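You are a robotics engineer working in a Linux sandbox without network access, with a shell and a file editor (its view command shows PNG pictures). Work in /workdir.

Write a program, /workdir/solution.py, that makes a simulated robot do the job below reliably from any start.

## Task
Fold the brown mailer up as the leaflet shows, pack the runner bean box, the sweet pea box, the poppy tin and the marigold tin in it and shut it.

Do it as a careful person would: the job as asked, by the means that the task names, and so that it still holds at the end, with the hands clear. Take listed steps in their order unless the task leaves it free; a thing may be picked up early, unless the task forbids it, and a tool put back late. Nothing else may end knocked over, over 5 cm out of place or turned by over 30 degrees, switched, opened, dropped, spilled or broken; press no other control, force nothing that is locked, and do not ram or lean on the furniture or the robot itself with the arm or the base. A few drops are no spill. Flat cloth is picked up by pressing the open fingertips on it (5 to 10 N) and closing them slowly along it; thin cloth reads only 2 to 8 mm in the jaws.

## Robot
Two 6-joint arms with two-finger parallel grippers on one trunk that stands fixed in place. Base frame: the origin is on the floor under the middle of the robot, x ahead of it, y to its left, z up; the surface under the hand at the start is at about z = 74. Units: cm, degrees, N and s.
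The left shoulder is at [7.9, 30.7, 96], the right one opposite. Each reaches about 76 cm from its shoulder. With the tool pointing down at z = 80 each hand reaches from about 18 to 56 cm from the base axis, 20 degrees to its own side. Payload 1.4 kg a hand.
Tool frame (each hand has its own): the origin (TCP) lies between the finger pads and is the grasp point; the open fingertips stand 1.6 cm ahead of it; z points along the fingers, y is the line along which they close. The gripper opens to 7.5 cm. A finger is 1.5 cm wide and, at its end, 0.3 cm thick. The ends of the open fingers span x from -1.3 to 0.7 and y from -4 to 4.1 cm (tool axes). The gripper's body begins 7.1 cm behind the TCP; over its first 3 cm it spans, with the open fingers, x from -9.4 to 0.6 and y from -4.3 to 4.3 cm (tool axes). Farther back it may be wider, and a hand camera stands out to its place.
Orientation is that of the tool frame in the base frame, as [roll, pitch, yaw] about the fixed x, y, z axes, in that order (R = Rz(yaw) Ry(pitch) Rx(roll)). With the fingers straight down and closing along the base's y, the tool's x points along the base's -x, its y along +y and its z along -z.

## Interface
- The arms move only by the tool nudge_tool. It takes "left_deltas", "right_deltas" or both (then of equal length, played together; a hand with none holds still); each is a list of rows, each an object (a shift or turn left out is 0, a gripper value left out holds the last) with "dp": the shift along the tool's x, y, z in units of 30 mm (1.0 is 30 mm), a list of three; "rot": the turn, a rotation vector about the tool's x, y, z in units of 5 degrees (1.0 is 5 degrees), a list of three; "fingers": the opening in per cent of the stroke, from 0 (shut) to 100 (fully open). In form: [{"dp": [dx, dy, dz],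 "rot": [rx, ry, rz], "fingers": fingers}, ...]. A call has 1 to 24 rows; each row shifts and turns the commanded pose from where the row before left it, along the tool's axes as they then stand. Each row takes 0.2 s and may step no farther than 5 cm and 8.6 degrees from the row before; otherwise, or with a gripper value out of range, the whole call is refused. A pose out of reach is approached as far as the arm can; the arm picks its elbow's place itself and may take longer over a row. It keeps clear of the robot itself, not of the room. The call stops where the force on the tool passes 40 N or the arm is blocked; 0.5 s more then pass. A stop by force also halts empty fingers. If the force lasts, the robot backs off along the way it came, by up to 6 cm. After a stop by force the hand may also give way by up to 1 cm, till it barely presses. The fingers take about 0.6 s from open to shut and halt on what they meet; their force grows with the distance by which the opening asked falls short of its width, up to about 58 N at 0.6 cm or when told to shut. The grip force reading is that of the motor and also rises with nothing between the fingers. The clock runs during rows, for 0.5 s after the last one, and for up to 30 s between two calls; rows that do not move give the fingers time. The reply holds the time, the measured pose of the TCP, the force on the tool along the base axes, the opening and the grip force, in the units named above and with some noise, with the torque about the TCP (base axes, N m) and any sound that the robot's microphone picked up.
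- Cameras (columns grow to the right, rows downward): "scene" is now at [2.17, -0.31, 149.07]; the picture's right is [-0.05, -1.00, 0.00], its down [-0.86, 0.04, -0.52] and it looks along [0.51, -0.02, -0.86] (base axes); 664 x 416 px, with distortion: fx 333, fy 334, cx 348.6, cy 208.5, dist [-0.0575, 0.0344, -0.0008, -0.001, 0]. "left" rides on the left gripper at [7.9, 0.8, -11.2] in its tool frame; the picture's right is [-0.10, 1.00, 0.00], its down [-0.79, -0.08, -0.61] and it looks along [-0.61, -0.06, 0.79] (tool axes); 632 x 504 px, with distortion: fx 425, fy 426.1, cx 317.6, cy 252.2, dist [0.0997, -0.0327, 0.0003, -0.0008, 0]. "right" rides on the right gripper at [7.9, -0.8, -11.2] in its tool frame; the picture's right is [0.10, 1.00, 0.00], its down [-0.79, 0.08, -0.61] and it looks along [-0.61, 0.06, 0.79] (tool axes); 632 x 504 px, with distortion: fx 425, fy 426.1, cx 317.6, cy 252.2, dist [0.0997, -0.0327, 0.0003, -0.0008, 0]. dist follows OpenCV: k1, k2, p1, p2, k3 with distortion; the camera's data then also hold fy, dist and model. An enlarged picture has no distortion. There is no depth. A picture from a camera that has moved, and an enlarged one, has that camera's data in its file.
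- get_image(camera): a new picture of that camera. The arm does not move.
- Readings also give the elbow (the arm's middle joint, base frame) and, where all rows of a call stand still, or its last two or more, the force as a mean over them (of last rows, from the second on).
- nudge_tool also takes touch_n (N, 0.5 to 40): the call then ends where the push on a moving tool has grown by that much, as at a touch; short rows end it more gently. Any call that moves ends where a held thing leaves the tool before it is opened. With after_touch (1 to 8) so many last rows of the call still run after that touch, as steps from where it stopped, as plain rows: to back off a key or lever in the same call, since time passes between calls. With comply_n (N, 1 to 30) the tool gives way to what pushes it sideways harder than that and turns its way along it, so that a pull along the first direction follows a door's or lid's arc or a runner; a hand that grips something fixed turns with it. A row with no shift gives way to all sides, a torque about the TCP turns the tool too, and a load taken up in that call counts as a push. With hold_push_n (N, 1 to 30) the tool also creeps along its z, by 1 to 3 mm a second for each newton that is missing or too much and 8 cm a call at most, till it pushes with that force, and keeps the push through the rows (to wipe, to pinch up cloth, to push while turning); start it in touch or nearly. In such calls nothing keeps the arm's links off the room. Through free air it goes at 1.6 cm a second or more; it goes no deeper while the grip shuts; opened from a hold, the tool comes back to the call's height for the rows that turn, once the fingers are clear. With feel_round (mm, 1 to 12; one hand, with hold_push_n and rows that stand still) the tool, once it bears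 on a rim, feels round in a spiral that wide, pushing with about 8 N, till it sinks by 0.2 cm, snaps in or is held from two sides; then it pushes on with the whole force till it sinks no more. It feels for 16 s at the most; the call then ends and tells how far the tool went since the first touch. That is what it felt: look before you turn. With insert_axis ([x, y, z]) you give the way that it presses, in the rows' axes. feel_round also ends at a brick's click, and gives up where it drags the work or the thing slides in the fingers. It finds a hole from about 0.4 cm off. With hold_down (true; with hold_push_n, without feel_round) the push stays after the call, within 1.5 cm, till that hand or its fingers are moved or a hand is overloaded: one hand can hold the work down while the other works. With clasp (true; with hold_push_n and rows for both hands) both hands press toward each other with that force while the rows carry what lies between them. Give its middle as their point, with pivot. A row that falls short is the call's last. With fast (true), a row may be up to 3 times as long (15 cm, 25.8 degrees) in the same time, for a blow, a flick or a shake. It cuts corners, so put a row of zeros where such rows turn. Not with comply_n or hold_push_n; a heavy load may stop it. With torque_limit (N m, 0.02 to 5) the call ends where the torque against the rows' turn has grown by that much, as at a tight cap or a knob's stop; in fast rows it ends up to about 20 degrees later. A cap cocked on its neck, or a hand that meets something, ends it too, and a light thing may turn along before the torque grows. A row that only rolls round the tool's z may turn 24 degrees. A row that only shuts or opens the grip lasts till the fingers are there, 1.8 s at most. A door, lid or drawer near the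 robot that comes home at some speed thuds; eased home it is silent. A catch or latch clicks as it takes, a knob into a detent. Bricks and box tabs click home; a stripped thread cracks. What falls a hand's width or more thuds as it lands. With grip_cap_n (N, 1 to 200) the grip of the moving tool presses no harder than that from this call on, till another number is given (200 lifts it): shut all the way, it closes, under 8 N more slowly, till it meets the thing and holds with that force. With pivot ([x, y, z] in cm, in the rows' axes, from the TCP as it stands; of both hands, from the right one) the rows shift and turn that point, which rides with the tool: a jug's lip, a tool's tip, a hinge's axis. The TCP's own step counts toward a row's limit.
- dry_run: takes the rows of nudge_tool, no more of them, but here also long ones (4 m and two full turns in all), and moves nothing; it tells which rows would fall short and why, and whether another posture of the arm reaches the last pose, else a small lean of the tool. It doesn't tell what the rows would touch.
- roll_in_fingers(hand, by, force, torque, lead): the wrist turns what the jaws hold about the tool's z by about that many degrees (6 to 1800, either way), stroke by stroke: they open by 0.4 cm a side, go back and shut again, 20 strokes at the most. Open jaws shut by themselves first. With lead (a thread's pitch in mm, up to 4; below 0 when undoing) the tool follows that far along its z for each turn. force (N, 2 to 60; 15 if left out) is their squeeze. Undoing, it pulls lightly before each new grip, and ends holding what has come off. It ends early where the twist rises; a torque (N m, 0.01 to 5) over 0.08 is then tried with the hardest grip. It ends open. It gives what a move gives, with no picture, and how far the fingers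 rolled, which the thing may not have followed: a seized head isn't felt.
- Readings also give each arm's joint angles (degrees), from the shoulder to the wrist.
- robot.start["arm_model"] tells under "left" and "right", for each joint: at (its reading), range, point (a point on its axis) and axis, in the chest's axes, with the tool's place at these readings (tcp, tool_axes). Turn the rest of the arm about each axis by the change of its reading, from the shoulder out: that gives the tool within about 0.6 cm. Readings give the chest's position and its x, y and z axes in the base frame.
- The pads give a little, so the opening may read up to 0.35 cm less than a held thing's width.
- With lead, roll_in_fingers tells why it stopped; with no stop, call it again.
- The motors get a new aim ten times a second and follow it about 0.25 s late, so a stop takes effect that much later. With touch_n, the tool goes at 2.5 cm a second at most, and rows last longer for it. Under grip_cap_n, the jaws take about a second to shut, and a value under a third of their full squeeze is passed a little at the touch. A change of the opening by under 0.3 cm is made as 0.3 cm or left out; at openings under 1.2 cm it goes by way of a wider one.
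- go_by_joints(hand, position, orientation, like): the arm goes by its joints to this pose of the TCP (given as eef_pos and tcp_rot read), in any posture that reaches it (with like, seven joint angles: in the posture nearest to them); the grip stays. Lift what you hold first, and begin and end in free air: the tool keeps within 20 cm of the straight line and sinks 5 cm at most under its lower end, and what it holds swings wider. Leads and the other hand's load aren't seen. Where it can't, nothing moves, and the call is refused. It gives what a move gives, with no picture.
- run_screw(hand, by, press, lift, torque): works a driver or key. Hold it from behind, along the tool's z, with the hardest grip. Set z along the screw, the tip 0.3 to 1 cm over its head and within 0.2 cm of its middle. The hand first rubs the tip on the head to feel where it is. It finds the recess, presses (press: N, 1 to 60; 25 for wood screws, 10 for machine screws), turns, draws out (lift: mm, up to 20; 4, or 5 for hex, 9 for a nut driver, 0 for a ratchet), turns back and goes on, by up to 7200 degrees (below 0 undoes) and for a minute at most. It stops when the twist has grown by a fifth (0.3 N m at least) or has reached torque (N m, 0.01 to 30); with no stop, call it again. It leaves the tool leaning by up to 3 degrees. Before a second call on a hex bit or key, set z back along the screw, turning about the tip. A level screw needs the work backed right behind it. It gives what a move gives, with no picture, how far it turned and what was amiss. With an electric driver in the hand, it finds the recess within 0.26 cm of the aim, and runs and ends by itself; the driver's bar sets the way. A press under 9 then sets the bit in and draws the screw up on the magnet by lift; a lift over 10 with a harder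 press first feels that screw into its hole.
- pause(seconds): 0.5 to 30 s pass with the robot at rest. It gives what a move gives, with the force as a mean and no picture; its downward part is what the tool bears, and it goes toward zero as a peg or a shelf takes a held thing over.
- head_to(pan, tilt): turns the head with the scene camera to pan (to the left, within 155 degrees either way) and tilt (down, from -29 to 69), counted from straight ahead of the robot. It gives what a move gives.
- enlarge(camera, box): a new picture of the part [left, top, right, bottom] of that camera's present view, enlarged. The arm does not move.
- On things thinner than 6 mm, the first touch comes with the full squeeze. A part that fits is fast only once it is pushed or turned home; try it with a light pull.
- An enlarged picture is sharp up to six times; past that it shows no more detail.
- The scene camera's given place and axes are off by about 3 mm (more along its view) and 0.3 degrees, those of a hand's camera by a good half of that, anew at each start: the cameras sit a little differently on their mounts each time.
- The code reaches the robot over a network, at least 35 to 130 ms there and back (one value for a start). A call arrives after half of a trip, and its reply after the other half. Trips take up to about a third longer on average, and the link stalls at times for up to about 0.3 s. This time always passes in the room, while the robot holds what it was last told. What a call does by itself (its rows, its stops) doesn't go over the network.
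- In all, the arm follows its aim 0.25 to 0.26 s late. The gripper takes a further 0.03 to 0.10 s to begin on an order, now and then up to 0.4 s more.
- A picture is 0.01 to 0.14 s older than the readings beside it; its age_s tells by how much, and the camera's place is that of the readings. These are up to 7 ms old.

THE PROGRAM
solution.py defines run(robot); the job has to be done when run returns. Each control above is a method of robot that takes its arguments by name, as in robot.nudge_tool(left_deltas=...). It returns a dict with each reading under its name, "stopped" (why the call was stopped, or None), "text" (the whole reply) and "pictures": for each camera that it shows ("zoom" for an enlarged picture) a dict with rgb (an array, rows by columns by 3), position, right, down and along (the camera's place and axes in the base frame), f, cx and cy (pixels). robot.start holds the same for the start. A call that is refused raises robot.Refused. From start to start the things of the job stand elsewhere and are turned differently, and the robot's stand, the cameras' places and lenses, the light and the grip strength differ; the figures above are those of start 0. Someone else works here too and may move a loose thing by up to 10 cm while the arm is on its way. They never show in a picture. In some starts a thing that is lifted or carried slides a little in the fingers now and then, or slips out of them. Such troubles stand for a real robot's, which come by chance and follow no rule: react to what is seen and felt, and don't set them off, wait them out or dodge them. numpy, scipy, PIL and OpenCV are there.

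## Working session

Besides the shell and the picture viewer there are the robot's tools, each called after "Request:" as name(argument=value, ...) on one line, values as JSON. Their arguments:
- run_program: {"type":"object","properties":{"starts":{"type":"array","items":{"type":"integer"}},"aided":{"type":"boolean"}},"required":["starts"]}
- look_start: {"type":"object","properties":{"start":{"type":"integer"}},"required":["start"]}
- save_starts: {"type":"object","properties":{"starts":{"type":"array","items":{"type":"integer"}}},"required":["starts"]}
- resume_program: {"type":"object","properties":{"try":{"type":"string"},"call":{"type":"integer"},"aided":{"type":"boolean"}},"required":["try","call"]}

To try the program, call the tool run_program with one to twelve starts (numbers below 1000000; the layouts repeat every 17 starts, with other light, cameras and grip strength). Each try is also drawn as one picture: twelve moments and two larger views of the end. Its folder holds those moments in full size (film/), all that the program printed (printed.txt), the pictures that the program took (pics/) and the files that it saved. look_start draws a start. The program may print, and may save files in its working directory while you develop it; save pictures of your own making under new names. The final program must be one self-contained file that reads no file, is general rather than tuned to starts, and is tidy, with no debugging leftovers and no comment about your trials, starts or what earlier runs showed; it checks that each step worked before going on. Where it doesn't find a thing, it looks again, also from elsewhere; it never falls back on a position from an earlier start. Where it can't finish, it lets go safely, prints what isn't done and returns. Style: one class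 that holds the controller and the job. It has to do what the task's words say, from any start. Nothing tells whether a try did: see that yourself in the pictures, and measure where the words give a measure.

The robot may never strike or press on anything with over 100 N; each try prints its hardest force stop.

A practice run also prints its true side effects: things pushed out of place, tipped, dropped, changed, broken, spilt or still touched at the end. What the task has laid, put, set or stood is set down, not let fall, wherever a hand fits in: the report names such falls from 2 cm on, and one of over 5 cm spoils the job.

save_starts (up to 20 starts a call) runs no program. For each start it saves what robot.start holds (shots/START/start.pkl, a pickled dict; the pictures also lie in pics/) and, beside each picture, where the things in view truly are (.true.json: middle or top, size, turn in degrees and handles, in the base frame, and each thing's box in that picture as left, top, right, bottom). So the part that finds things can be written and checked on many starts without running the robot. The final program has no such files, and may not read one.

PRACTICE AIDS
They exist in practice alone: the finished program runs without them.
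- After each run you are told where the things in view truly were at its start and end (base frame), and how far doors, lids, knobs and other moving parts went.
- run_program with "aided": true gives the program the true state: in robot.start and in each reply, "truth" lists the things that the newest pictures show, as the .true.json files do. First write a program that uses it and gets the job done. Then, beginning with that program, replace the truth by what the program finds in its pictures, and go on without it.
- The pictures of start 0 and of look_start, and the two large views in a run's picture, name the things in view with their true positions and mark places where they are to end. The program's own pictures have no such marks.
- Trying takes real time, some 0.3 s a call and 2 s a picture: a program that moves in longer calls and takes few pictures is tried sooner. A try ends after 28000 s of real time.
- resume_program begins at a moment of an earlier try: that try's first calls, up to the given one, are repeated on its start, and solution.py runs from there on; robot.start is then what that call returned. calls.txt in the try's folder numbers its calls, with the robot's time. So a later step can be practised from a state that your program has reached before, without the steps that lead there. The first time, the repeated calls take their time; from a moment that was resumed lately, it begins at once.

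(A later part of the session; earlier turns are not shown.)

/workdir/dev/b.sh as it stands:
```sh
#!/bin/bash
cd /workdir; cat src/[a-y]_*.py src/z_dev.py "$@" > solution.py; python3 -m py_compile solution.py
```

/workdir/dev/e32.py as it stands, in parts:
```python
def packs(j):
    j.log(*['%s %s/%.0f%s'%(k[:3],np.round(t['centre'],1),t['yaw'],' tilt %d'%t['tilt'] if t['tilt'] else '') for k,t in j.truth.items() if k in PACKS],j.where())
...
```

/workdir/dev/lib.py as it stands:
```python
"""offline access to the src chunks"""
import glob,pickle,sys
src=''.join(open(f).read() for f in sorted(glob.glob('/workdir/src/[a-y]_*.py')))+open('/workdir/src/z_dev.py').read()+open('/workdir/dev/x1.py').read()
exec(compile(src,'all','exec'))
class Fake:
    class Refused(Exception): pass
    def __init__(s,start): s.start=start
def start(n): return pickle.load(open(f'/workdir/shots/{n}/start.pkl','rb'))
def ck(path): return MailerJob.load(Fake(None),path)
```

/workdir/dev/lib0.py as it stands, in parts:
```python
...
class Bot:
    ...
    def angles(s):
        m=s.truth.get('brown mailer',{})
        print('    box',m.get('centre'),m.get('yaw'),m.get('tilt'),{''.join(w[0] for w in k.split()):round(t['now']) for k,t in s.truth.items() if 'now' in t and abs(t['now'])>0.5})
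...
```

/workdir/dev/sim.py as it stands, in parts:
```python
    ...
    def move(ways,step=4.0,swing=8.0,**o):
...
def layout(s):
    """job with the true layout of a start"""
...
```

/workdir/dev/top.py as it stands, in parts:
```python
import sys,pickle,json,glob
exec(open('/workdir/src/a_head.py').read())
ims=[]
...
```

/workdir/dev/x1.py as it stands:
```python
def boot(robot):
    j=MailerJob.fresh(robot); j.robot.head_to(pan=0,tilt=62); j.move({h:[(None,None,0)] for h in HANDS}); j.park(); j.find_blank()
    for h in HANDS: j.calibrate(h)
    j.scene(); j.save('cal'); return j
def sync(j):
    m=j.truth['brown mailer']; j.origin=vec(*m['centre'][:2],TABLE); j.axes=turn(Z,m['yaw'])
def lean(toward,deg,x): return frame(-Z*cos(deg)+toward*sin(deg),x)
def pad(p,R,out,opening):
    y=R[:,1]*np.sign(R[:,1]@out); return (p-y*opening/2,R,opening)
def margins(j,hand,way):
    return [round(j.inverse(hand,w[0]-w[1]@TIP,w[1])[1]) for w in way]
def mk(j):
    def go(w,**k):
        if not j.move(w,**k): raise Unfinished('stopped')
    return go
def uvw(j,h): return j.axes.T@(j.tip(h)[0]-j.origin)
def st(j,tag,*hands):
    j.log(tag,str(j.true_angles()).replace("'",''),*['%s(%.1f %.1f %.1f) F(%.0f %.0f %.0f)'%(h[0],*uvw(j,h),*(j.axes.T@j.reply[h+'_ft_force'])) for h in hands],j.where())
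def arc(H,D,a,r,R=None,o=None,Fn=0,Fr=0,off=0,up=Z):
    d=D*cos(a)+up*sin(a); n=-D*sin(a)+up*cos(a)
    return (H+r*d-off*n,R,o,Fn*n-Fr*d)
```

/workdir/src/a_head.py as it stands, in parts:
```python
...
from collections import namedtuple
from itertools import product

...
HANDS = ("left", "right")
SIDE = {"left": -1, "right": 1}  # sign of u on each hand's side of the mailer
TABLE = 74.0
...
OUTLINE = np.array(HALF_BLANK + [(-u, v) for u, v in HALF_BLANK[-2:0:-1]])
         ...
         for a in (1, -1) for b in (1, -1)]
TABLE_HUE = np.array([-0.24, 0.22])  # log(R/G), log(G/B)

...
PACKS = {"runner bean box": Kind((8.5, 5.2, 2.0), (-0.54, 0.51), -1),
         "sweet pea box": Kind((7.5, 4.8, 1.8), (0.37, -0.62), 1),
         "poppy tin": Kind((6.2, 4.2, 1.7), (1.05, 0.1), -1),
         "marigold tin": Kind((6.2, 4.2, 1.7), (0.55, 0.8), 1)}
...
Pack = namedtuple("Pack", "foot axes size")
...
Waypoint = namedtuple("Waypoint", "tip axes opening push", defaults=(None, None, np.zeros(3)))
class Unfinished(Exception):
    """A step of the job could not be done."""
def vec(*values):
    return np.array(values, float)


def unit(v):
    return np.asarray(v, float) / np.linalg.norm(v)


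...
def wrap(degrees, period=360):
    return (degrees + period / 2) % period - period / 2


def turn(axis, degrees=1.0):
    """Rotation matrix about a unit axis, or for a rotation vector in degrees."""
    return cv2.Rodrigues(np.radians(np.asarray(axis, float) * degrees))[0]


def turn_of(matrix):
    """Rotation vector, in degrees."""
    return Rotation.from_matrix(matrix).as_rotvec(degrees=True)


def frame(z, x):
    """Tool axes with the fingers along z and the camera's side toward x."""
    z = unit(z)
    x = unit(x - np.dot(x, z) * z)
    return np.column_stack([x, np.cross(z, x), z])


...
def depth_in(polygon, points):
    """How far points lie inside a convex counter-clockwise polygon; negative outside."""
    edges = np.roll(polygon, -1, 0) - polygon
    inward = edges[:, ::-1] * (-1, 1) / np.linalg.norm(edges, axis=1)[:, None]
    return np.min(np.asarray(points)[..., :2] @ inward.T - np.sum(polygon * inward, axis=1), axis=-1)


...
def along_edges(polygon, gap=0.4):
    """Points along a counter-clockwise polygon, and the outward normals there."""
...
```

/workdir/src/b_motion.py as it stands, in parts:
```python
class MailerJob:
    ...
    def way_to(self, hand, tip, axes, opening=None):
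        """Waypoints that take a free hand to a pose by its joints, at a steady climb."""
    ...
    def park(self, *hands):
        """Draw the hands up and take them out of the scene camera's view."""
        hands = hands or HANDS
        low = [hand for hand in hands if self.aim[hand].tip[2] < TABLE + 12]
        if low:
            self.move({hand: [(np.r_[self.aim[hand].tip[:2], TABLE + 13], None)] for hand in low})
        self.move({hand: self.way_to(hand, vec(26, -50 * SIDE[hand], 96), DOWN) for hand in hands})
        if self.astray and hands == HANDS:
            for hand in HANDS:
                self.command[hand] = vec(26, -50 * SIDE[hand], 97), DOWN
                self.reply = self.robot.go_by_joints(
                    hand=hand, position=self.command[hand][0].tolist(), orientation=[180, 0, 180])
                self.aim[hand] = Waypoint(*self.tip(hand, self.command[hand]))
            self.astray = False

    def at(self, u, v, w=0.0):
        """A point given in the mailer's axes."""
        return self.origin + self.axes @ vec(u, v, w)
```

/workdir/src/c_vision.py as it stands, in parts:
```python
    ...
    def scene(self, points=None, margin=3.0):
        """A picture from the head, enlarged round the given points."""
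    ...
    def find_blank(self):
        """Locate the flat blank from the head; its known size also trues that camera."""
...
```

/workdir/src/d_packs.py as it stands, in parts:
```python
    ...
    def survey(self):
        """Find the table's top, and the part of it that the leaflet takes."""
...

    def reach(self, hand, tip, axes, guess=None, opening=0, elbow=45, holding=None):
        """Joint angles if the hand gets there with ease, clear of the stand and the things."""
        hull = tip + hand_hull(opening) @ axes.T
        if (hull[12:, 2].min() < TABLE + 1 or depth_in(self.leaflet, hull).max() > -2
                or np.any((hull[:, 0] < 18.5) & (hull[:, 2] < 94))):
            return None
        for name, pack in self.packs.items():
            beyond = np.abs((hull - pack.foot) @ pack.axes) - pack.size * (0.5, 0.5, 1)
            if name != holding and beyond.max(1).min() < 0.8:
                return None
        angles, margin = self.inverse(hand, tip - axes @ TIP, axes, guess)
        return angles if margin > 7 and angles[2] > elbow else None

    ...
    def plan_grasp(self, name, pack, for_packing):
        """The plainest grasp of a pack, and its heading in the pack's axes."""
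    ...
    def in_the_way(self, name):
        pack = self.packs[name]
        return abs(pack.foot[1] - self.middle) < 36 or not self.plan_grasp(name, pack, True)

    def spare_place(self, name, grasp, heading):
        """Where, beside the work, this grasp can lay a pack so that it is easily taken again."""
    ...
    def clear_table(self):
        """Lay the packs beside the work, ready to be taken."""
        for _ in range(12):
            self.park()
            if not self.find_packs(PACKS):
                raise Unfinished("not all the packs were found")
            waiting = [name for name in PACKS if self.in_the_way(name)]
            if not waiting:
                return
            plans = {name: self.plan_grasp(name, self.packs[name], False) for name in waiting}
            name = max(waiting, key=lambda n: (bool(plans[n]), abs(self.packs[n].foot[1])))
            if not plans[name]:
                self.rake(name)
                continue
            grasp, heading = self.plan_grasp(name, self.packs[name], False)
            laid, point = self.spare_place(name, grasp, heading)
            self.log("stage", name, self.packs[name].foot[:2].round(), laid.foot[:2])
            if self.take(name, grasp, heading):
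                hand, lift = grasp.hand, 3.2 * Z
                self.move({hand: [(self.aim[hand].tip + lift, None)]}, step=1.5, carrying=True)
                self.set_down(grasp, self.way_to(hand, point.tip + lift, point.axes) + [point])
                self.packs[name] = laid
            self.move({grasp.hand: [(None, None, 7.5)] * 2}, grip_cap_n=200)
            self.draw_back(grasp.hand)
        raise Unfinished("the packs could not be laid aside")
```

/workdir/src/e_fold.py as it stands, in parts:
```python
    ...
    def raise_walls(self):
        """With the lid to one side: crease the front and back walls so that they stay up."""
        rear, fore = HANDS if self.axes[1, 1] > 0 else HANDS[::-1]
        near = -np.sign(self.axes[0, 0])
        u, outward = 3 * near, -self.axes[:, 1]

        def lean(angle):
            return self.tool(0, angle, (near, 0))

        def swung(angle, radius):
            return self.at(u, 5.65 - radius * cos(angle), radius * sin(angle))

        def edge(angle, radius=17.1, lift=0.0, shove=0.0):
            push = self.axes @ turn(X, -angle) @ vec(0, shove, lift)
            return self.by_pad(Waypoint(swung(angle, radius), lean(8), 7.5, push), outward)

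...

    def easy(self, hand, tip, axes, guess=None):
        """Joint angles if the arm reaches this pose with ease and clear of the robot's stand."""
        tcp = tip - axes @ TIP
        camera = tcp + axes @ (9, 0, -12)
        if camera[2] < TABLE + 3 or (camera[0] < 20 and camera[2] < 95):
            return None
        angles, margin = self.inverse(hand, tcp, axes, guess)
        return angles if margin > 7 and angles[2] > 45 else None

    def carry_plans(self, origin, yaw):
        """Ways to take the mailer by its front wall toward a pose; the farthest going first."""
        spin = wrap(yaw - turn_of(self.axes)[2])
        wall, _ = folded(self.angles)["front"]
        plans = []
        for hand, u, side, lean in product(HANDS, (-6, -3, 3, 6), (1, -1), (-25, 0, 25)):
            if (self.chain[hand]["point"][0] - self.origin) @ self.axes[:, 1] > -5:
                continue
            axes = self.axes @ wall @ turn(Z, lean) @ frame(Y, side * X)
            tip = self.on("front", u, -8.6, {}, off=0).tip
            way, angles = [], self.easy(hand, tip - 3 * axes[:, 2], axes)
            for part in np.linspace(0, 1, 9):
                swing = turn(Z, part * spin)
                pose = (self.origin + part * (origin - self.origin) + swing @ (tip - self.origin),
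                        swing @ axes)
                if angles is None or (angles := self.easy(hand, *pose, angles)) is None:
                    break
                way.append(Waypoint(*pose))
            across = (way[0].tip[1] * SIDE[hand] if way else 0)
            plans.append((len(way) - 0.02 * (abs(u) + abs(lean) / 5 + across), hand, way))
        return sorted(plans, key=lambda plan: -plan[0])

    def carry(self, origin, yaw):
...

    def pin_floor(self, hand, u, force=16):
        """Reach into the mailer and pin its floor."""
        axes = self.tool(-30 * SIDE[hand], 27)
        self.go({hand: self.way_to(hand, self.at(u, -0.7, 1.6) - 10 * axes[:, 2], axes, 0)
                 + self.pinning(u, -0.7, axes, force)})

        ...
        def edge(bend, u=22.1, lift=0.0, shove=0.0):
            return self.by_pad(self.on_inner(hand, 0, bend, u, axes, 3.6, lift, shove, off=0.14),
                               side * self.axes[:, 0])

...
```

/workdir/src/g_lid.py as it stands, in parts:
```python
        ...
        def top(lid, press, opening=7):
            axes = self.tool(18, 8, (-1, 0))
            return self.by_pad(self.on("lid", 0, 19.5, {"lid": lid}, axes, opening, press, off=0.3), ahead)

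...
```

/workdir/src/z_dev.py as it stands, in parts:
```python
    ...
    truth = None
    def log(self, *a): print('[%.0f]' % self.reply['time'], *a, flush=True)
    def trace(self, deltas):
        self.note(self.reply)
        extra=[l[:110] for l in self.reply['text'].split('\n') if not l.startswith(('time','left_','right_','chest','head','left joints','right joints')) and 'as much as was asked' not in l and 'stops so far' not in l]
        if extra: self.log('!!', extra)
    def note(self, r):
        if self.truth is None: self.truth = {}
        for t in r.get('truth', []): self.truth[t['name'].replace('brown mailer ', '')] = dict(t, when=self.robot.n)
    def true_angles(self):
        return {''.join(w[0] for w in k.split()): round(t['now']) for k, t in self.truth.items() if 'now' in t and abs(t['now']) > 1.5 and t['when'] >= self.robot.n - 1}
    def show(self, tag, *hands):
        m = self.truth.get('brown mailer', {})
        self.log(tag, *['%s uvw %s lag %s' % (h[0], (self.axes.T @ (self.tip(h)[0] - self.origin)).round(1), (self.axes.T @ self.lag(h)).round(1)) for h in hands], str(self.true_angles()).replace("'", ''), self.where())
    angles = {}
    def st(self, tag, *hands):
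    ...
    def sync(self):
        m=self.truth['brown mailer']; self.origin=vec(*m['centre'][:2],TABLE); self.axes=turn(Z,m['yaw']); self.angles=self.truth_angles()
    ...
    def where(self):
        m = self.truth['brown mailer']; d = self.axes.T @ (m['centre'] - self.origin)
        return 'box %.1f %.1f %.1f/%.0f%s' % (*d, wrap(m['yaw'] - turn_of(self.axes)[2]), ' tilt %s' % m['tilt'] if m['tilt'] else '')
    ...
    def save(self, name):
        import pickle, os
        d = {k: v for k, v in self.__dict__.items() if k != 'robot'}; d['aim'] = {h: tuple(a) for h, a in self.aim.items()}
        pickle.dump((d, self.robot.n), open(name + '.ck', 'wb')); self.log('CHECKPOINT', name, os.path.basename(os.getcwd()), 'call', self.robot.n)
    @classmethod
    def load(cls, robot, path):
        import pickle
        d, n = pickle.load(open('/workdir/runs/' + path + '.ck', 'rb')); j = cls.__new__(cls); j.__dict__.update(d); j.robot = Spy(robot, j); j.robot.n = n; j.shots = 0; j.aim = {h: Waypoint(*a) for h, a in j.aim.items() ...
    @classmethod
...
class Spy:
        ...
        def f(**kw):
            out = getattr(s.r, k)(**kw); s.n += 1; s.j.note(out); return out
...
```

Request:
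run_program(starts=[11,13,12], aided=true)

```text
start 11: the program crashed; ended at 126 s after 99 calls; force stops 0; side effects: none; picture: runs/058_start11/film.png
truly, at the start (base frame, cm): brown mailer middle [55.2, -15.1, 74.1], turned 109.0 degrees; brown mailer inside top [54.8, -15.3, 74.3], turned 109.0 degrees; sweet pea box middle [40.6, 11.4, 74.9], turned 163.0 degrees; poppy tin middle [64.3, -47.7, 74.8], turned 128.0 degrees; marigold tin middle [50.9, -40.0, 74.8], turned -94.0 degrees; brown mailer right lid wing middle [35.4, -10.3, 74.1], turned to 0.0 degrees (shut 90.0, open 0.0); brown mailer right back ear middle [43.2, -6.3, 74.1], turned to 0.0 degrees (shut 90.0, open 0.0); brown mailer right inner wall middle [48.8, 3.2, 74.1], turned to 0.0 degrees (shut 90.0, open 0.0); brown mailer right wall top middle [49.8, 0.2, 74.1], turned to 0.0 degrees (shut 90.0, open 0.0); brown mailer right outer wall middle [50.9, -2.9, 74.1], turned to -0.0 degrees (shut 90.0, open 0.0); brown mailer lid middle [39.1, -20.7, 74.1], turned to -0.0 degrees (shut 90.0, open 0.0); brown mailer tuck flap middle [31.6, -23.3, 74.1], turned to -0.0 degrees (shut 90.0, open 0.0); brown mailer back wall middle [47.1, -17.9, 74.1], turned to -0.0 degrees (shut 90.0, open 0.0); brown mailer right front ear middle [59.1, -0.8, 74.1], turned to -0.0 degrees (shut 90.0, open 0.0); brown mailer left lid wing middle [42.7, -31.2, 74.1], turned to 0.0 degrees (shut 90.0, open 0.0); brown mailer left back ear middle [51.2, -29.5, 74.1], turned to 0.0 degrees (shut 90.0, open 0.0)
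truly, at the end (base frame, cm): brown mailer middle [55.2, -15.1, 74.1], turned 109.0 degrees; runner bean box middle [53.5, 38.5, 75.0], turned 0.0 degrees; brown mailer inside top [54.8, -15.3, 74.3], turned 109.0 degrees; sweet pea box middle [39.5, 39.0, 74.9], turned -164.0 degrees; poppy tin middle [64.3, -47.7, 74.8], turned 128.0 degrees; marigold tin middle [50.9, -40.0, 74.8], turned -94.0 degrees; brown mailer left lid wing middle [42.7, -31.2, 74.1], turned to 0.0 degrees (shut 90.0, open 0.0); brown mailer tuck flap middle [31.6, -23.3, 74.1], turned to -0.0 degrees (shut 90.0, open 0.0); brown mailer lid middle [39.1, -20.7, 74.1], turned to -0.0 degrees (shut 90.0, open 0.0); brown mailer left back ear middle [51.2, -29.5, 74.1], turned to 0.0 degrees (shut 90.0, open 0.0); drain plate middle [49.0, 76.5, 74.9], turned -90.0 degrees
truly, parts that move: brown mailer right lid wing turns from 90 (shut) to 0 (open) degrees: 0 at the start, 0 to 0 on the way, 0 at the end; brown mailer right back ear turns from 90 (shut) to 0 (open) degrees: 0 at the start, 0 to 0 on the way, 0 at the end; brown mailer right inner wall turns from 90 (shut) to 0 (open) degrees: 0 at the start, 0 to 0 on the way, 0 at the end; brown mailer right wall top turns from 90 (shut) to 0 (open) degrees: 0 at the start, 0 to 0 on the way, 0 at the end; brown mailer right outer wall turns from 90 (shut) to 0 (open) degrees: -0 at the start, -0 to -0 on the way, -0 at the end; brown mailer lid turns from 90 (shut) to 0 (open) degrees: -0 at the start, -0 to -0 on the way, -0 at the end; brown mailer tuck flap turns from 90 (shut) to 0 (open) degrees: -0 at the start, -0 to -0 on the way, -0 at the end; brown mailer back wall turns from 90 (shut) to 0 (open) degrees: -0 at the start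, -0 to -0 on the way, -0 at the end
[30] calibrated left 8 3.1
[54] calibrated right 7 2.9
[54] CHECKPOINT cal 058_start11 call 41
[54] table [ 32.  -67.5] [103.   51.5] leaflet [ 82.5 -33.5] [99.5 14.5]
[56] stage sweet pea box [41. 11.] [40. 39.]
[64] take sweet pea box ('l', 180, 30, 0, 0.5) [-0.1 -0.1] 0
[70] gap 4.7 9.3 [-0.  -0.1  0.1]
[76] set down True 4.7 [-0.3 -0.   0. ]
[82] rake 50 1
[99] stage runner bean box [66. 19.] [54. 39.]
[105] take runner bean box ('l', 180, 30, 0, 0.5) [-0.1 -0.2] 0
[110] gap 5.49 9.2 [-0.   0.1  0. ]
[117] set down True 5.49 [-0.4 -0.2 -0.2]
[124] swe [39.5 39.  74.9]/-164 pop [ 64.3 -47.7  74.8]/128 mar [ 50.9 -40.   74.8]/-94 run [53.5 38.5 75. ]/0 box 0.1 -0.1 0.1/0
Traceback (most recent call last):
  File "solution.py", line 1300, in run
    j.clear_table(); packs(j); j.scene(); j.save('clear')
                                          ~~~~~~^^^^^^^^^
  File "solution.py", line 1259, in save
    pickle.dump((d, self.robot.n), open(name + '.ck', 'wb')); self.log('CHECKPOINT', name, os.path.basename(os.getcwd()), 'call', self.robot.n)
    ~~~~~~~~~~~^^^^^^^^^^^^^^^^^^^^^^^^^^^^^^^^^^^^^^^^^^^^^
_pickle.PicklingError: Can't pickle <class '<run_path>.Pack'>: import of module '<run_path>' failed

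start 13: the program crashed; ended at 92 s after 76 calls; force stops 0; side effects: seed marigold is still touched; picture: runs/058_start13/film.png
truly, at the start (base frame, cm): brown mailer middle [27.0, 11.5, 74.1], turned -123.0 degrees; runner bean box middle [42.6, 44.3, 75.0], turned -136.0 degrees; brown mailer inside top [27.3, 11.3, 74.3], turned -123.0 degrees; sweet pea box middle [31.2, 42.4, 74.9], turned -174.0 degrees; poppy tin middle [41.3, -24.1, 74.8], turned -62.0 degrees; marigold tin middle [23.2, -31.4, 74.8], turned -159.0 degrees; brown mailer right back ear middle [27.4, -3.3, 74.1], turned to 0.0 degrees (shut 90.0, open 0.0); brown mailer right outer wall middle [19.9, 0.6, 74.1], turned to -0.0 degrees (shut 90.0, open 0.0); brown mailer right lid wing middle [35.2, -7.1, 74.1], turned to 0.0 degrees (shut 90.0, open 0.0); brown mailer right wall top middle [18.1, -2.1, 74.1], turned to 0.0 degrees (shut 90.0, open 0.0); brown mailer right inner wall middle [16.4, -4.8, 74.1], turned to 0.0 degrees (shut 90.0, open 0.0); brown mailer back wall middle [34.2, 6.8, 74.1], turned to -0.0 degrees (shut 90.0, open 0.0); brown mailer left front ear middle [26.6, 26.4, 74.1], turned to -0.0 degrees (shut 90.0, open 0.0); brown mailer lid middle [41.2, 2.3, 74.1], turned to -0.0 degrees (shut 90.0, open 0.0); brown mailer left outer wall middle [34.1, 22.4, 74.1], turned to -0.0 degrees (shut 90.0, open 0.0); brown mailer left wall top middle [35.8, 25.1, 74.1], turned to 0.0 degrees (shut 90.0, open 0.0)
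truly, at the end (base frame, cm): brown mailer middle [27.0, 11.5, 74.1], turned -123.0 degrees; runner bean box middle [42.6, 44.3, 75.0], turned -136.0 degrees; brown mailer inside top [27.3, 11.3, 74.3], turned -123.0 degrees; sweet pea box middle [32.3, 54.6, 74.9], turned -137.0 degrees; poppy tin middle [41.3, -24.1, 74.8], turned -62.0 degrees; marigold tin middle [36.3, -39.3, 80.1], turned 102.0 degrees; brown mailer right lid wing middle [35.2, -7.1, 74.1], turned to 0.0 degrees (shut 90.0, open 0.0); brown mailer left front ear middle [26.6, 26.4, 74.1], turned to -0.0 degrees (shut 90.0, open 0.0); brown mailer left inner wall middle [37.6, 27.8, 74.1], turned to 0.0 degrees (shut 90.0, open 0.0); brown mailer left wall top middle [35.8, 25.1, 74.1], turned to 0.0 degrees (shut 90.0, open 0.0); brown mailer left outer wall middle [34.1, 22.4, 74.1], turned to -0.0 degrees (shut 90.0, open 0.0); brown mailer right back ear middle [27.4, -3.3, 74.1], turned to 0.0 degrees (shut 90.0, open 0.0); brown mailer tuck flap middle [47.9, -2.1, 74.1], turned to -0.0 degrees (shut 90.0, open 0.0); brown mailer right inner wall middle [16.4, -4.8, 74.1], turned to 0.0 degrees (shut 90.0, open 0.0); brown mailer front wall middle [19.8, 16.2, 74.1], turned to 0.0 degrees (shut 90.0, open 0.0); brown mailer right wall top middle [18.1, -2.1, 74.1], turned to 0.0 degrees (shut 90.0, open 0.0)
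truly, parts that move: brown mailer right back ear turns from 90 (shut) to 0 (open) degrees: 0 at the start, 0 to 0 on the way, 0 at the end; brown mailer right outer wall turns from 90 (shut) to 0 (open) degrees: -0 at the start, -0 to -0 on the way, -0 at the end; brown mailer right lid wing turns from 90 (shut) to 0 (open) degrees: 0 at the start, 0 to 0 on the way, 0 at the end; brown mailer right wall top turns from 90 (shut) to 0 (open) degrees: 0 at the start, 0 to 0 on the way, 0 at the end; brown mailer right inner wall turns from 90 (shut) to 0 (open) degrees: 0 at the start, 0 to 0 on the way, 0 at the end; brown mailer back wall turns from 90 (shut) to 0 (open) degrees: -0 at the start, -0 to -0 on the way, -0 at the end; brown mailer left front ear turns from 90 (shut) to 0 (open) degrees: -0 at the start, -0 to -0 on the way, -0 at the end; brown mailer lid turns from 90 (shut) to 0 (open) degrees: -0 at the start, -0 to -0 on the way, -0 at the end
[29] calibrated left 8 3.2
[53] calibrated right 8 2.3
[53] CHECKPOINT cal 058_start13 call 42
[53] table [ 18.5 -53. ] [83.5 66.5] leaflet [57.5 -3.5] [79.5 48. ]
[54] stage sweet pea box [31. 42.] [32.   54.38]
[58] take sweet pea box ('l', 12, 30, 0, 0.5) [-0.  -0.1] 1
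[64] gap 4.71 10.9 [-0.1  0.  -0.1]
[68] set down True 4.71 [-0.1 -0.1 -0.1]
[75] stage marigold tin [ 24. -32.] [ 38.   -43.62]
[79] take marigold tin ('r', 0, 30, 0, 0.5) [-0.   0.2] 1
[86] gap 4.18 10.7 [-0.1  0.   0.2]
[91] !! ['the right forearm leant on something, up to 29 N']
[92] !! ['the right forearm leant on something, up to 33 N', 'stopped in row 4 (right hand): the arm was blocked; the commanded pose is now the measured one']
[92] set down False 4.18 [0. 0. 0.]
Traceback (most recent call last):
  File "solution.py", line 1300, in run
    j.clear_table(); packs(j); j.scene(); j.save('clear')
    ~~~~~~~~~~~~~^^
  File "solution.py", line 881, in clear_table
    self.set_down(grasp, self.way_to(hand, point.tip + lift, point.axes) + [point])
    ~~~~~~~~~~~~~^^^^^^^^^^^^^^^^^^^^^^^^^^^^^^^^^^^^^^^^^^^^^^^^^^^^^^^^^^^^^^^^^^
  File "solution.py", line 810, in set_down
    raise Unfinished("the hand was stopped with a pack in it")
<run_path>.Unfinished: the hand was stopped with a pack in it

start 12: the program crashed; ended at 156 s after 117 calls; force stops 0; side effects: none; picture: runs/058_start12/film.png
truly, at the start (base frame, cm): brown mailer middle [40.6, 2.8, 74.1], turned -98.0 degrees; runner bean box middle [59.9, 25.6, 75.0], turned 107.0 degrees; brown mailer inside top [41.0, 2.8, 74.3], turned -98.0 degrees; sweet pea box middle [39.5, 33.7, 74.9], turned 64.0 degrees; poppy tin middle [44.2, -25.5, 74.8], turned -159.0 degrees; marigold tin middle [57.8, -24.0, 74.8], turned -19.0 degrees; brown mailer left wall top middle [42.9, 18.9, 74.1], turned to 0.0 degrees (shut 90.0, open 0.0); brown mailer left inner wall middle [43.3, 22.1, 74.1], turned to 0.0 degrees (shut 90.0, open 0.0); brown mailer left front ear middle [34.0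, 16.1, 74.1], turned to -0.0 degrees (shut 90.0, open 0.0); brown mailer left outer wall middle [42.4, 15.7, 74.1], turned to -0.0 degrees (shut 90.0, open 0.0); brown mailer right front ear middle [30.5, -8.1, 74.1], turned to -0.0 degrees (shut 90.0, open 0.0); brown mailer right outer wall middle [38.7, -10.0, 74.1], turned to -0.0 degrees (shut 90.0, open 0.0); brown mailer right wall top middle [38.3, -13.2, 74.1], turned to 0.0 degrees (shut 90.0, open 0.0); brown mailer right inner wall middle [37.8, -16.4, 74.1], turned to 0.0 degrees (shut 90.0, open 0.0); brown mailer left back ear middle [50.6, 13.8, 74.1], turned to 0.0 degrees (shut 90.0, open 0.0); brown mailer front wall middle [32.1, 4.0, 74.1], turned to 0.0 degrees (shut 90.0, open 0.0)
truly, at the end (base frame, cm): brown mailer middle [40.6, 2.8, 74.1], turned -98.0 degrees; runner bean box middle [52.3, 54.2, 75.0], turned -153.0 degrees; brown mailer inside top [41.0, 2.8, 74.3], turned -98.0 degrees; sweet pea box middle [39.7, 46.4, 74.9], turned 26.0 degrees; poppy tin middle [37.5, -43.2, 74.8], turned 157.0 degrees; marigold tin middle [51.5, -43.3, 74.8], turned -17.0 degrees; brown mailer left inner wall middle [43.3, 22.1, 74.1], turned to 0.0 degrees (shut 90.0, open 0.0); brown mailer left front ear middle [34.0, 16.1, 74.1], turned to -0.0 degrees (shut 90.0, open 0.0); brown mailer left wall top middle [42.9, 18.9, 74.1], turned to 0.0 degrees (shut 90.0, open 0.0); brown mailer right inner wall middle [37.8, -16.4, 74.1], turned to 0.0 degrees (shut 90.0, open 0.0); brown mailer left outer wall middle [42.4, 15.7, 74.1], turned to -0.0 degrees (shut 90.0, open 0.0)
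truly, parts that move: brown mailer left wall top turns from 90 (shut) to 0 (open) degrees: 0 at the start, 0 to 0 on the way, 0 at the end; brown mailer left inner wall turns from 90 (shut) to 0 (open) degrees: 0 at the start, 0 to 0 on the way, 0 at the end; brown mailer left front ear turns from 90 (shut) to 0 (open) degrees: -0 at the start, -0 to -0 on the way, -0 at the end; brown mailer left outer wall turns from 90 (shut) to 0 (open) degrees: -0 at the start, -0 to -0 on the way, -0 at the end; brown mailer right front ear turns from 90 (shut) to 0 (open) degrees: -0 at the start, -0 to -0 on the way, -0 at the end; brown mailer right outer wall turns from 90 (shut) to 0 (open) degrees: -0 at the start, -0 to -0 on the way, -0 at the end; brown mailer right wall top turns from 90 (shut) to 0 (open) degrees: 0 at the start, 0 to 0 on the way, 0 at the end; brown mailer right inner wall turns from 90 (shut) to 0 (open) degrees: 0 at the start, 0 to 0 on the way, 0 at the end
[32] calibrated left 8 1.9
[59] calibrated right 8 2.7
[59] CHECKPOINT cal 058_start12 call 42
[59] table [ 27. -52.] [98.5 67. ] leaflet [70.5 -7. ] [95.  43.5]
[60] stage sweet pea box [39. 34.] [40.   46.75]
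[66] take sweet pea box ('l', 0, 30, 0, 0.5) [ 0.1 -0.1] 0
[72] gap 4.71 11.1 [-0.   0.1 -0. ]
[78] set down True 4.71 [-0.5 -0.1 -0. ]
[84] stage runner bean box [60. 26.] [52.   54.75]
[90] take runner bean box ('l', 180, 30, 0, 0.5) [-0.  -0.1] 0
[95] gap 5.09 12.5 [0.1 0.1 0.1]
[102] set down True 5.13 [-0.1 -0.2  0.1]
[109] stage poppy tin [ 44. -25.] [ 38.   -43.25]
[113] take poppy tin ('r', 0, 30, 0, 0.5) [0.1 0.2] 0
[120] gap 4.18 10.7 [-0.  -0.1  0.2]
[125] set down True 4.18 [-0.2  0.2  0.2]
[132] stage marigold tin [ 58. -24.] [ 52.   -43.25]
[137] take marigold tin ('r', 180, 30, 0, 0.5) [ 0.1 -0.1] 0
[143] gap 4.18 11.0 [-0.1  0.1  0.2]
[149] set down True 4.18 [-0.2  0.1  0.1]
[155] run [52.3 54.2 75. ]/-153 swe [39.7 46.4 74.9]/26 pop [ 37.5 -43.2  74.8]/157 mar [ 51.5 -43.3  74.8]/-17 box 0.3 0.0 0.1/-0
Traceback (most recent call last):
  File "solution.py", line 1300, in run
    j.clear_table(); packs(j); j.scene(); j.save('clear')
                                          ~~~~~~^^^^^^^^^
  File "solution.py", line 1259, in save
    pickle.dump((d, self.robot.n), open(name + '.ck', 'wb')); self.log('CHECKPOINT', name, os.path.basename(os.getcwd()), 'call', self.robot.n)
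    ~~~~~~~~~~~^^^^^^^^^^^^^^^^^^^^^^^^^^^^^^^^^^^^^^^^^^^^^
_pickle.PicklingError: Can't pickle <class '<run_path>.Pack'>: import of module '<run_path>' failed
```

```bash
cd /workdir; ls runs/058_start13/film; python3 - <<'E'
from PIL import Image
im=Image.open('/workdir/runs/058_start13/film.png'); print(im.size)
w,h=im.size; im.crop((0,int(h*.5),w,h)).resize((1300,int(1300*h*.5/w))).save('/workdir/pics/a.png')
E
tail -4 runs/058_start13/calls.txt | cut -c1-400
```

```text
00_0s.png
01_6s.png
02_12s.png
03_24s.png
04_39s.png
05_44s.png
06_53s.png
07_53s.png
08_67s.png
09_79s.png
10_86s.png
11_92s.png
(1280, 1000)
73 85.5 s nudge_tool
74 86.8 s nudge_tool
75 90.6 s nudge_tool
76 92.0 s nudge_tool
```

View /workdir/pics/a.png

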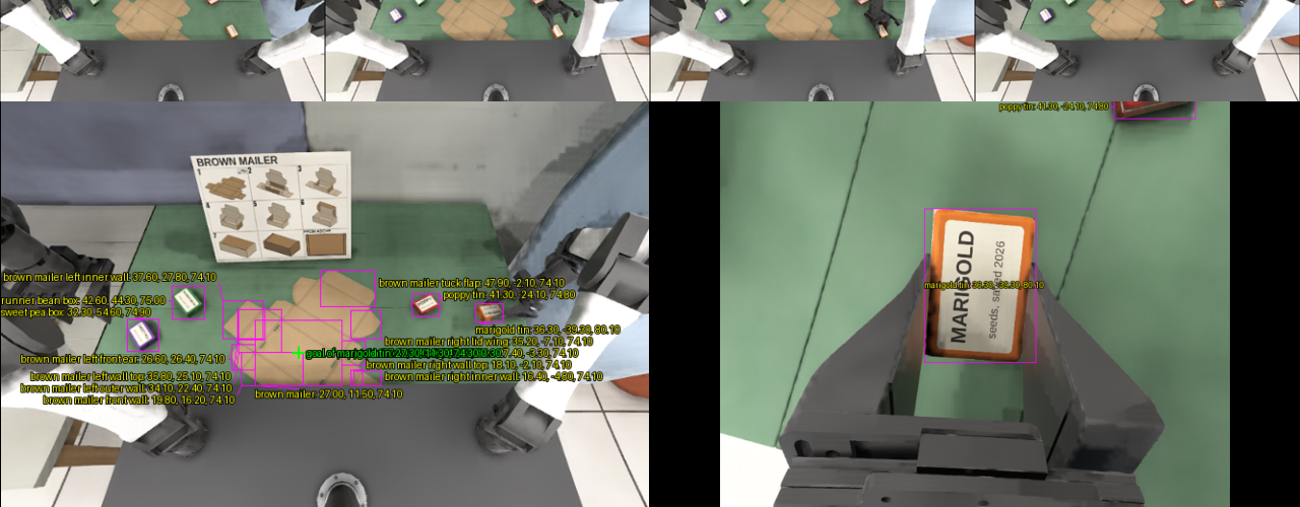

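```bash
cd /workdir; python3 - <<'E'
s=open('src/d_packs.py').read()
s=s.replace('''        if (hull[12:, 2].min() < TABLE + 1 or''','''        wrist, ends = tip + axes @ (-4.2, 0, -18.2), self.top[:, 1]
        if not ends.min() + 5 < wrist[1] < ends.max() - 5:
            return None
        if (hull[12:, 2].min() < TABLE + 1 or''')
s=s.replace('''        for name, pack in self.packs.items():
            beyond = np.abs((hull - pack.foot) @ pack.axes) - pack.size * (0.5, 0.5, 1)
            if name != holding and beyond.max(1).min() < 0.8:
                return None
''','''        if self.off_packs(hull, holding) < 0.8:
            return None
''')
s=s.replace('''    def reach(self''','''    def off_packs(self, points, but=None):
        """How far the points stay from the packs on the table."""
        return min(((np.abs((points - pack.foot) @ pack.axes) - pack.size * (0.5, 0.5, 1)).max(1).min()
                    for name, pack in self.packs.items() if name != but), default=np.inf)

    def reach(self''')
s=s.replace('''            self.log("stage", name,''','''            self.plan_grasp(name, self.packs[name], False); self.log("stage", name,''')
open('src/d_packs.py','w').write(s)
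s=open('src/b_motion.py').read()
s=s.replace("-50 * SIDE[hand]","-46 * SIDE[hand]")
open('src/b_motion.py','w').write(s)
s=open('src/a_head.py').read()
s=s.replace("from itertools import product","from itertools import permutations, product")
s=s.replace('''TABLE_HUE =''','''# Inside corners of the outline where a fingertip can stand, and the way that each opens.
NOTCHES = [(np.array([side * u, v, 0]), np.array([side * a, b, 0])) for side in (1, -1)
           for u, v, a, b in ((11.4, 11.9, 0.96, 0.28), (15.6, 6.4, 0.7, 0.7),
                              (15.6, -6.4, 0.7, -0.7), (9.1, 22.7, 0.7, 0.7))]
HUB = np.array([0, 5.5, 0])  # the middle of the whole blank
TABLE_HUE =''')
open('src/a_head.py','w').write(s)
s=open('src/z_dev.py').read()
s=s.replace("for h, a in self.aim.items()}\n","for h, a in self.aim.items()}; d['packs'] = {k: tuple(p) for k, p in self.packs.items()}\n")
s=s.replace("for h, a in j.aim.items()}; return j","for h, a in j.aim.items()}; j.packs = {k: Pack(*p) for k, p in d.get('packs', {}).items()}; return j")
open('src/z_dev.py','w').write(s)
E
cat > src/da_slide.py <<'E'

    # ----- Sliding the flat blank into place -----

    def room_for(self, origin, axes):
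        """How far the flat blank, lying so, is from the leaflet, the packs and the table's edge."""
        outline = origin + along_edges(OUTLINE, 1.0)[0] @ axes[:, :2].T
        return min(-depth_in(self.leaflet, outline).max(), self.off_packs(outline),
                   depth_in(self.top, origin + axes @ HUB) - 7)

    def sideways_place(self):
        """Where the hub is to be while the lid points to one side."""
        x = min(max(39, self.top[:, 0].min() + 11), self.leaflet[:, 0].min() - 24.5)
        return vec(x, self.middle, TABLE)

    def out_of_place(self, origin, axes):
        return (np.linalg.norm(origin + axes @ HUB - self.sideways_place())
                + abs(wrap(turn_of(axes)[2], 180)) / 4)

    def in_notches(self, notches, origin, axes, out=0.0):
        """Each hand's waypoint on the table, in its notch or so far out of it."""
        across = axes @ unit(notches[0][0] - notches[1][0])
        points = {}
        for hand, (place, way) in zip(HANDS, notches):
            foot = origin + axes @ (place + out * way)
            if across[1] < 0.3 or depth_in(self.top, foot) < 1.5:
                return None
            for lean in (0, 15, -15, 28, -28, 40):
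                tool = turn(across, -lean) @ frame(-Z, np.cross(Z, across))
                corner = tool @ (0.75 * np.sign(lean), 0, 0)
                if self.reach(hand, foot - corner, tool) is not None:
                    points[hand] = Waypoint(foot - corner, tool, 0, 3 * SIDE[hand] * across - 4 * Z)
                    break
            else:
                return None
        return points

    def plan_slide(self, shunned):
        """The pair of notches, and the poses on the way, that bring the blank nearest its place."""
        hub, yaw = self.origin + self.axes @ HUB, turn_of(self.axes)[2]
        room = min(self.room_for(self.origin, self.axes) - 0.2, 1.5)
        pairs = [(k, (a, b)) for k, (a, b) in enumerate(permutations(NOTCHES, 2))
                 if min(a[1] @ unit(a[0] - b[0]), b[1] @ unit(b[0] - a[0])) > 0.68
                 and self.in_notches((a, b), self.origin, self.axes, 2.2)]
        plans = []
        for spin, ahead in product((wrap(-yaw), wrap(180 - yaw), 0), (0, -5, 5)):
            poses = []
            for part in np.linspace(0, 1, 9):
                axes = turn(Z, yaw + part * spin)
                origin = hub + part * (self.sideways_place() + ahead * X - hub) - axes @ HUB
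                if abs(spin) > 125 or self.room_for(origin, axes) < room:
                    break
                poses.append((origin, axes))
            for k, notches in pairs:
                way, lean = [], 0
                for pose in poses:
                    if not (points := self.in_notches(notches, *pose)):
                        break
                    way.append(points)
                    lean = max(lean, *(1 + point.axes[2, 2] for point in points.values()))
                    plans.append((self.out_of_place(*pose) + 8 * lean + 5 * shunned.count(k), k, notches, way[:]))
        return min((plan for plan in plans if len(plan[3]) > 1), key=lambda plan: plan[0], default=None)

    def place_blank(self):
        """Slide the blank between two fingertips until it lies in front with the lid to one side."""
        shunned = []
        for _ in range(9):
            before = self.out_of_place(self.origin, self.axes)
            if before < 3.5 and self.room_for(self.origin, self.axes) > 0.7:
                return
            if not (plan := self.plan_slide(shunned)):
                break
            cost, k, notches, way = plan
            self.log("slide %.1f -> %.1f" % (before, cost), [n[0][:2] for n in notches], len(way),
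                     [round(np.degrees(np.arccos(-p.axes[2, 2].clip(-1, 1)))) for w in (way[0], way[-1]) for p in w.values()])
            start = self.in_notches(notches, self.origin, self.axes, 2.2)
            if self.move({hand: self.way_to(hand, point.tip + 7 * Z, point.axes, 0)
                          + [(point.tip + Z, None), point._replace(push=-4 * Z)] for hand, point in start.items()}):
                self.move({hand: [points[hand] for points in way] for hand in HANDS}, step=1.3, swing=5)
            self.move({hand: [(self.aim[hand].tip + 1.5 * Z, None)] for hand in HANDS}, step=0.5)
            self.park()
            self.find_blank()
            if self.out_of_place(self.origin, self.axes) > before - 2:
                shunned.append(k)
        raise Unfinished("the flat mailer could not be slid into place")
E
cat > /tmp/a.py <<'E'
exec(open('/workdir/dev/sim.py').read())
import time
for s in range(17):
    j=layout(s); out=''; t0=time.time()
    if s==12: j.top[:,0]+=10; j.leaflet[:,0]+=9
    if s==11: j.packs['runner bean box']=j.packs['runner bean box']._replace(foot=vec(66,19,74),axes=turn(Z,-20))
    for _ in range(4):
        w=[k for k in j.packs if j.in_the_way(k) and j.plan_grasp(k,j.packs[k],False)]
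        if not w: break
        k=max(w,key=lambda n:abs(j.packs[n].foot[1])); g,hd=j.plan_grasp(k,j.packs[k],False); pl=j.plan
        try: laid,pt=j.spare_place(k,g,hd)
        except Unfinished as e: out+=' '+str(e); break
        j.packs[k]=laid
    for _ in range(5):
        b=j.out_of_place(j.origin,j.axes); out+=' %.1f'%b
        if b<3.5: break
        p=j.plan_slide([])
        if not p: out+=' NONE'; break
        c,k,N,way=p
        out+=' [%s %s n%d L%s]'%(N[0][0][:2].round(),N[1][0][:2].round(),len(way),[round(np.degrees(np.arccos(-p.axes[2, 2].clip(-1, 1)))) for w in (way[0], way[-1]) for p in w.values()])
        ac=way[-1]['right'].push*(1,1,0)/3; d=N[0][0]-N[1][0]; j.axes=turn(Z,np.degrees(np.arctan2(ac[1],ac[0])-np.arctan2(d[1],d[0])))
        j.origin=way[-1]['left'].tip-j.axes@N[0][0]; j.origin[2]=74
    print(s,out,round(time.time()-t0,1))
E
python3 /tmp/a.py | sed 's/np.float64//g'
```

```text
Traceback (most recent call last):
  File "/tmp/a.py", line 15, in <module>
    b=j.out_of_place(j.origin,j.axes); out+=' %.1f'%b
      ^^^^^^^^^^^^^^
AttributeError: 'MailerJob' object has no attribute 'out_of_place'
```

```bash
cd /workdir; mv src/e_fold.py src/f_fold.py; mv src/da_slide.py src/e_slide.py; python3 /tmp/a.py | sed 's/np.float64//g'
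```

```text
0  40.4 [[11. 12.] [-9. 23.] n9 L[15, 0, 15, 0]] 4.7 [[-16.  -6.] [ 9. 23.] n9 L[28, 0, 15, 0]] 0.7 6.4
1  10.3 [[ 9. 23.] [-11.  12.] n6 L[0, 0, 0, 15]] 3.8 [[16.  6.] [16. -6.] n9 L[28, 28, 28, 28]] 0.7 3.0
2  27.9 [[-16.  -6.] [ 9. 23.] n9 L[15, 15, 15, 0]] 0.7 4.8
3  10.2 [[ 9. 23.] [-11.  12.] n7 L[0, 0, 0, 28]] 2.6 0.8
4  18.7 [[-16.  -6.] [11. 12.] n9 L[0, 0, 15, 0]] 0.7 1.7
5  21.8 [[-11.  12.] [16. -6.] n9 L[0, 28, 0, 28]] 0.0 3.4
6  32.1 [[-11.  12.] [ 9. 23.] n9 L[40, 40, 28, 0]] 0.7 5.9
7  16.0 [[-16.  -6.] [11. 12.] n9 L[28, 0, 15, 0]] 0.7 4.2
8  27.8 [[-16.  -6.] [11. 12.] n9 L[0, 15, 15, 0]] 0.7 5.0
9  22.5 [[-16.  -6.] [11. 12.] n9 L[15, 0, 15, 0]] 0.7 3.2
10  21.8 [[11. 12.] [-16.  -6.] n9 L[0, 15, 15, 28]] 0.7 2.0
11  32.2 [[11. 12.] [-9. 23.] n9 L[15, 0, 0, 28]] 5.0 [[-16.  -6.] [ 9. 23.] n9 L[40, 0, 28, 0]] 0.7 5.8
12  27.4 [[-11.  12.] [ 9. 23.] n9 L[15, 40, 28, 0]] 0.7 3.2
13  19.4 [[-11.  12.] [ 9. 23.] n9 L[0, 0, 15, 15]] 0.7 2.0
14  13.3 [[ 9. 23.] [-11.  12.] n9 L[0, 0, 0, 15]] 0.0 2.5
15  34.3 [[11. 12.] [-16.  -6.] n9 L[0, 15, 15, 28]] 0.7 2.3
16  23.0 [[16.  6.] [-16.  -6.] n8 L[0, 0, 15, 15]] 2.2 2.6
```

```bash
cd /workdir; python3 - <<'E'
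s=open('src/e_slide.py').read()
s=s.replace("                 and self.in_notches((a, b)","                 and np.linalg.norm(a[0] - b[0]) > 20 and self.in_notches((a, b)")
open('src/e_slide.py','w').write(s)
s=open('src/z_dev.py').read()
s=s.replace('''    def log(self, *a): print('[%.0f]' % self.reply['time'], *a, flush=True)
''','''    def log(self, *a):
        with open('log.txt', 'a') as f: print('[%.0f/%d]' % (self.reply['time'], getattr(self.robot, 'n', 0)), *a, file=f)
    def peek(self, tag):
        """record a zoom with the truth, then take the truth as the pose"""
        import pickle
        self.scene(); prior = (self.origin, self.axes, dict(self.angles)); self.sync(); n = self.robot.n
        p = self.scene([self.at(0, 3, 5)], 22)
        for q in ((-14, 0, 3), (14, 0, 3), (0, 8, 12)): self.scene([self.at(*q)], 6)
        self.sync(); stale = [k for k, t in self.truth.items() if 'now' in t and t['when'] < n]
        m = self.truth['brown mailer']
        self.shots += 1
        pickle.dump(dict(pic=p, prior=prior, origin=self.origin, axes=self.axes, angles=self.angles, stale=stale, tilt=m['tilt'], tag=tag), open('look%02d_%s.pkl' % (self.shots, tag), 'wb'))
        self.log('PEEK', tag, '%.1f %.1f/%.0f' % (*self.origin[:2], m['yaw']), ' '.join('%s:%.0f' % (''.join(w[0] for w in k.split()) if ' ' in k else k, a) for k, a in self.angles.items() if abs(a) > 1.5), 'stale', len(stale), 'tilt %s' % m['tilt'] if m['tilt'] else '')
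''')
open('src/z_dev.py','w').write(s)
s=open('src/f_fold.py').read()
s=s.replace('''                if angles is None or (angles := self.easy(hand, *pose, angles)) is None:
''','''                if angles is None or (angles := self.reach(hand, *pose, angles)) is None:
''').replace("way, angles = [], self.easy(hand, tip - 3 * axes[:, 2], axes)","way, angles = [], self.reach(hand, tip - 3 * axes[:, 2], axes)")
a=s.index("\n    def easy("); b=s.index("    def carry_plans")
s=s[:a]+s[b:]
s=s.replace("u, outward = 3 * near, -self.axes[:, 1]","u, outward = near * np.clip(self.origin[0] - 32, 0, 3), -self.axes[:, 1]")
s=s.replace('''    def pin_floor(''','''    def facing_place(self):
        """Where the mailer is to stand while its front wall faces the robot."""
        x = min(max(41, self.top[:, 0].min() + 8), self.leaflet[:, 0].min() - 18)
        return vec(x, self.middle, TABLE)

    def pin_floor(''')
open('src/f_fold.py','w').write(s)
E
cat >> dev/x1.py <<'E'
def packs(j):
    j.log(*['%s %s/%.0f%s'%(k[:3],np.round(t['centre'],1),t['yaw'],' tilt %d'%t['tilt'] if t['tilt'] else '') for k,t in j.truth.items() if k in PACKS],j.where())
def guarded(f):
    def run(robot):
        import traceback
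        try: f(robot)
        except Exception as e:
            open('log.txt','a').write(traceback.format_exc()); print('FAILED',repr(e))
    return run
def to_B(j):
    for _ in range(4):
        if np.linalg.norm(j.origin-j.facing_place())<2.5 and abs(wrap(turn_of(j.axes)[2]+90))<7: break
        j.carry(j.facing_place(),-90); j.park(); j.peek('carried')
E
cat > dev/e33.py <<'E'
@guarded
def run(robot):
    j=boot(robot); j.survey(); j.log('table',j.top.min(0),j.top.max(0),'leaflet',j.leaflet.min(0),j.leaflet.max(0))
    j.clear_table(); packs(j); j.scene(); j.save('clear')
    j.place_blank(); j.log('placed',j.origin,turn_of(j.axes)[2],j.where()); j.save('A')
    j.raise_walls(); j.park(); j.peek('walls'); j.save('walls')
    to_B(j); j.save('B')
E
dev/b.sh dev/x1.py dev/e33.py
```

```text
(no output)
```

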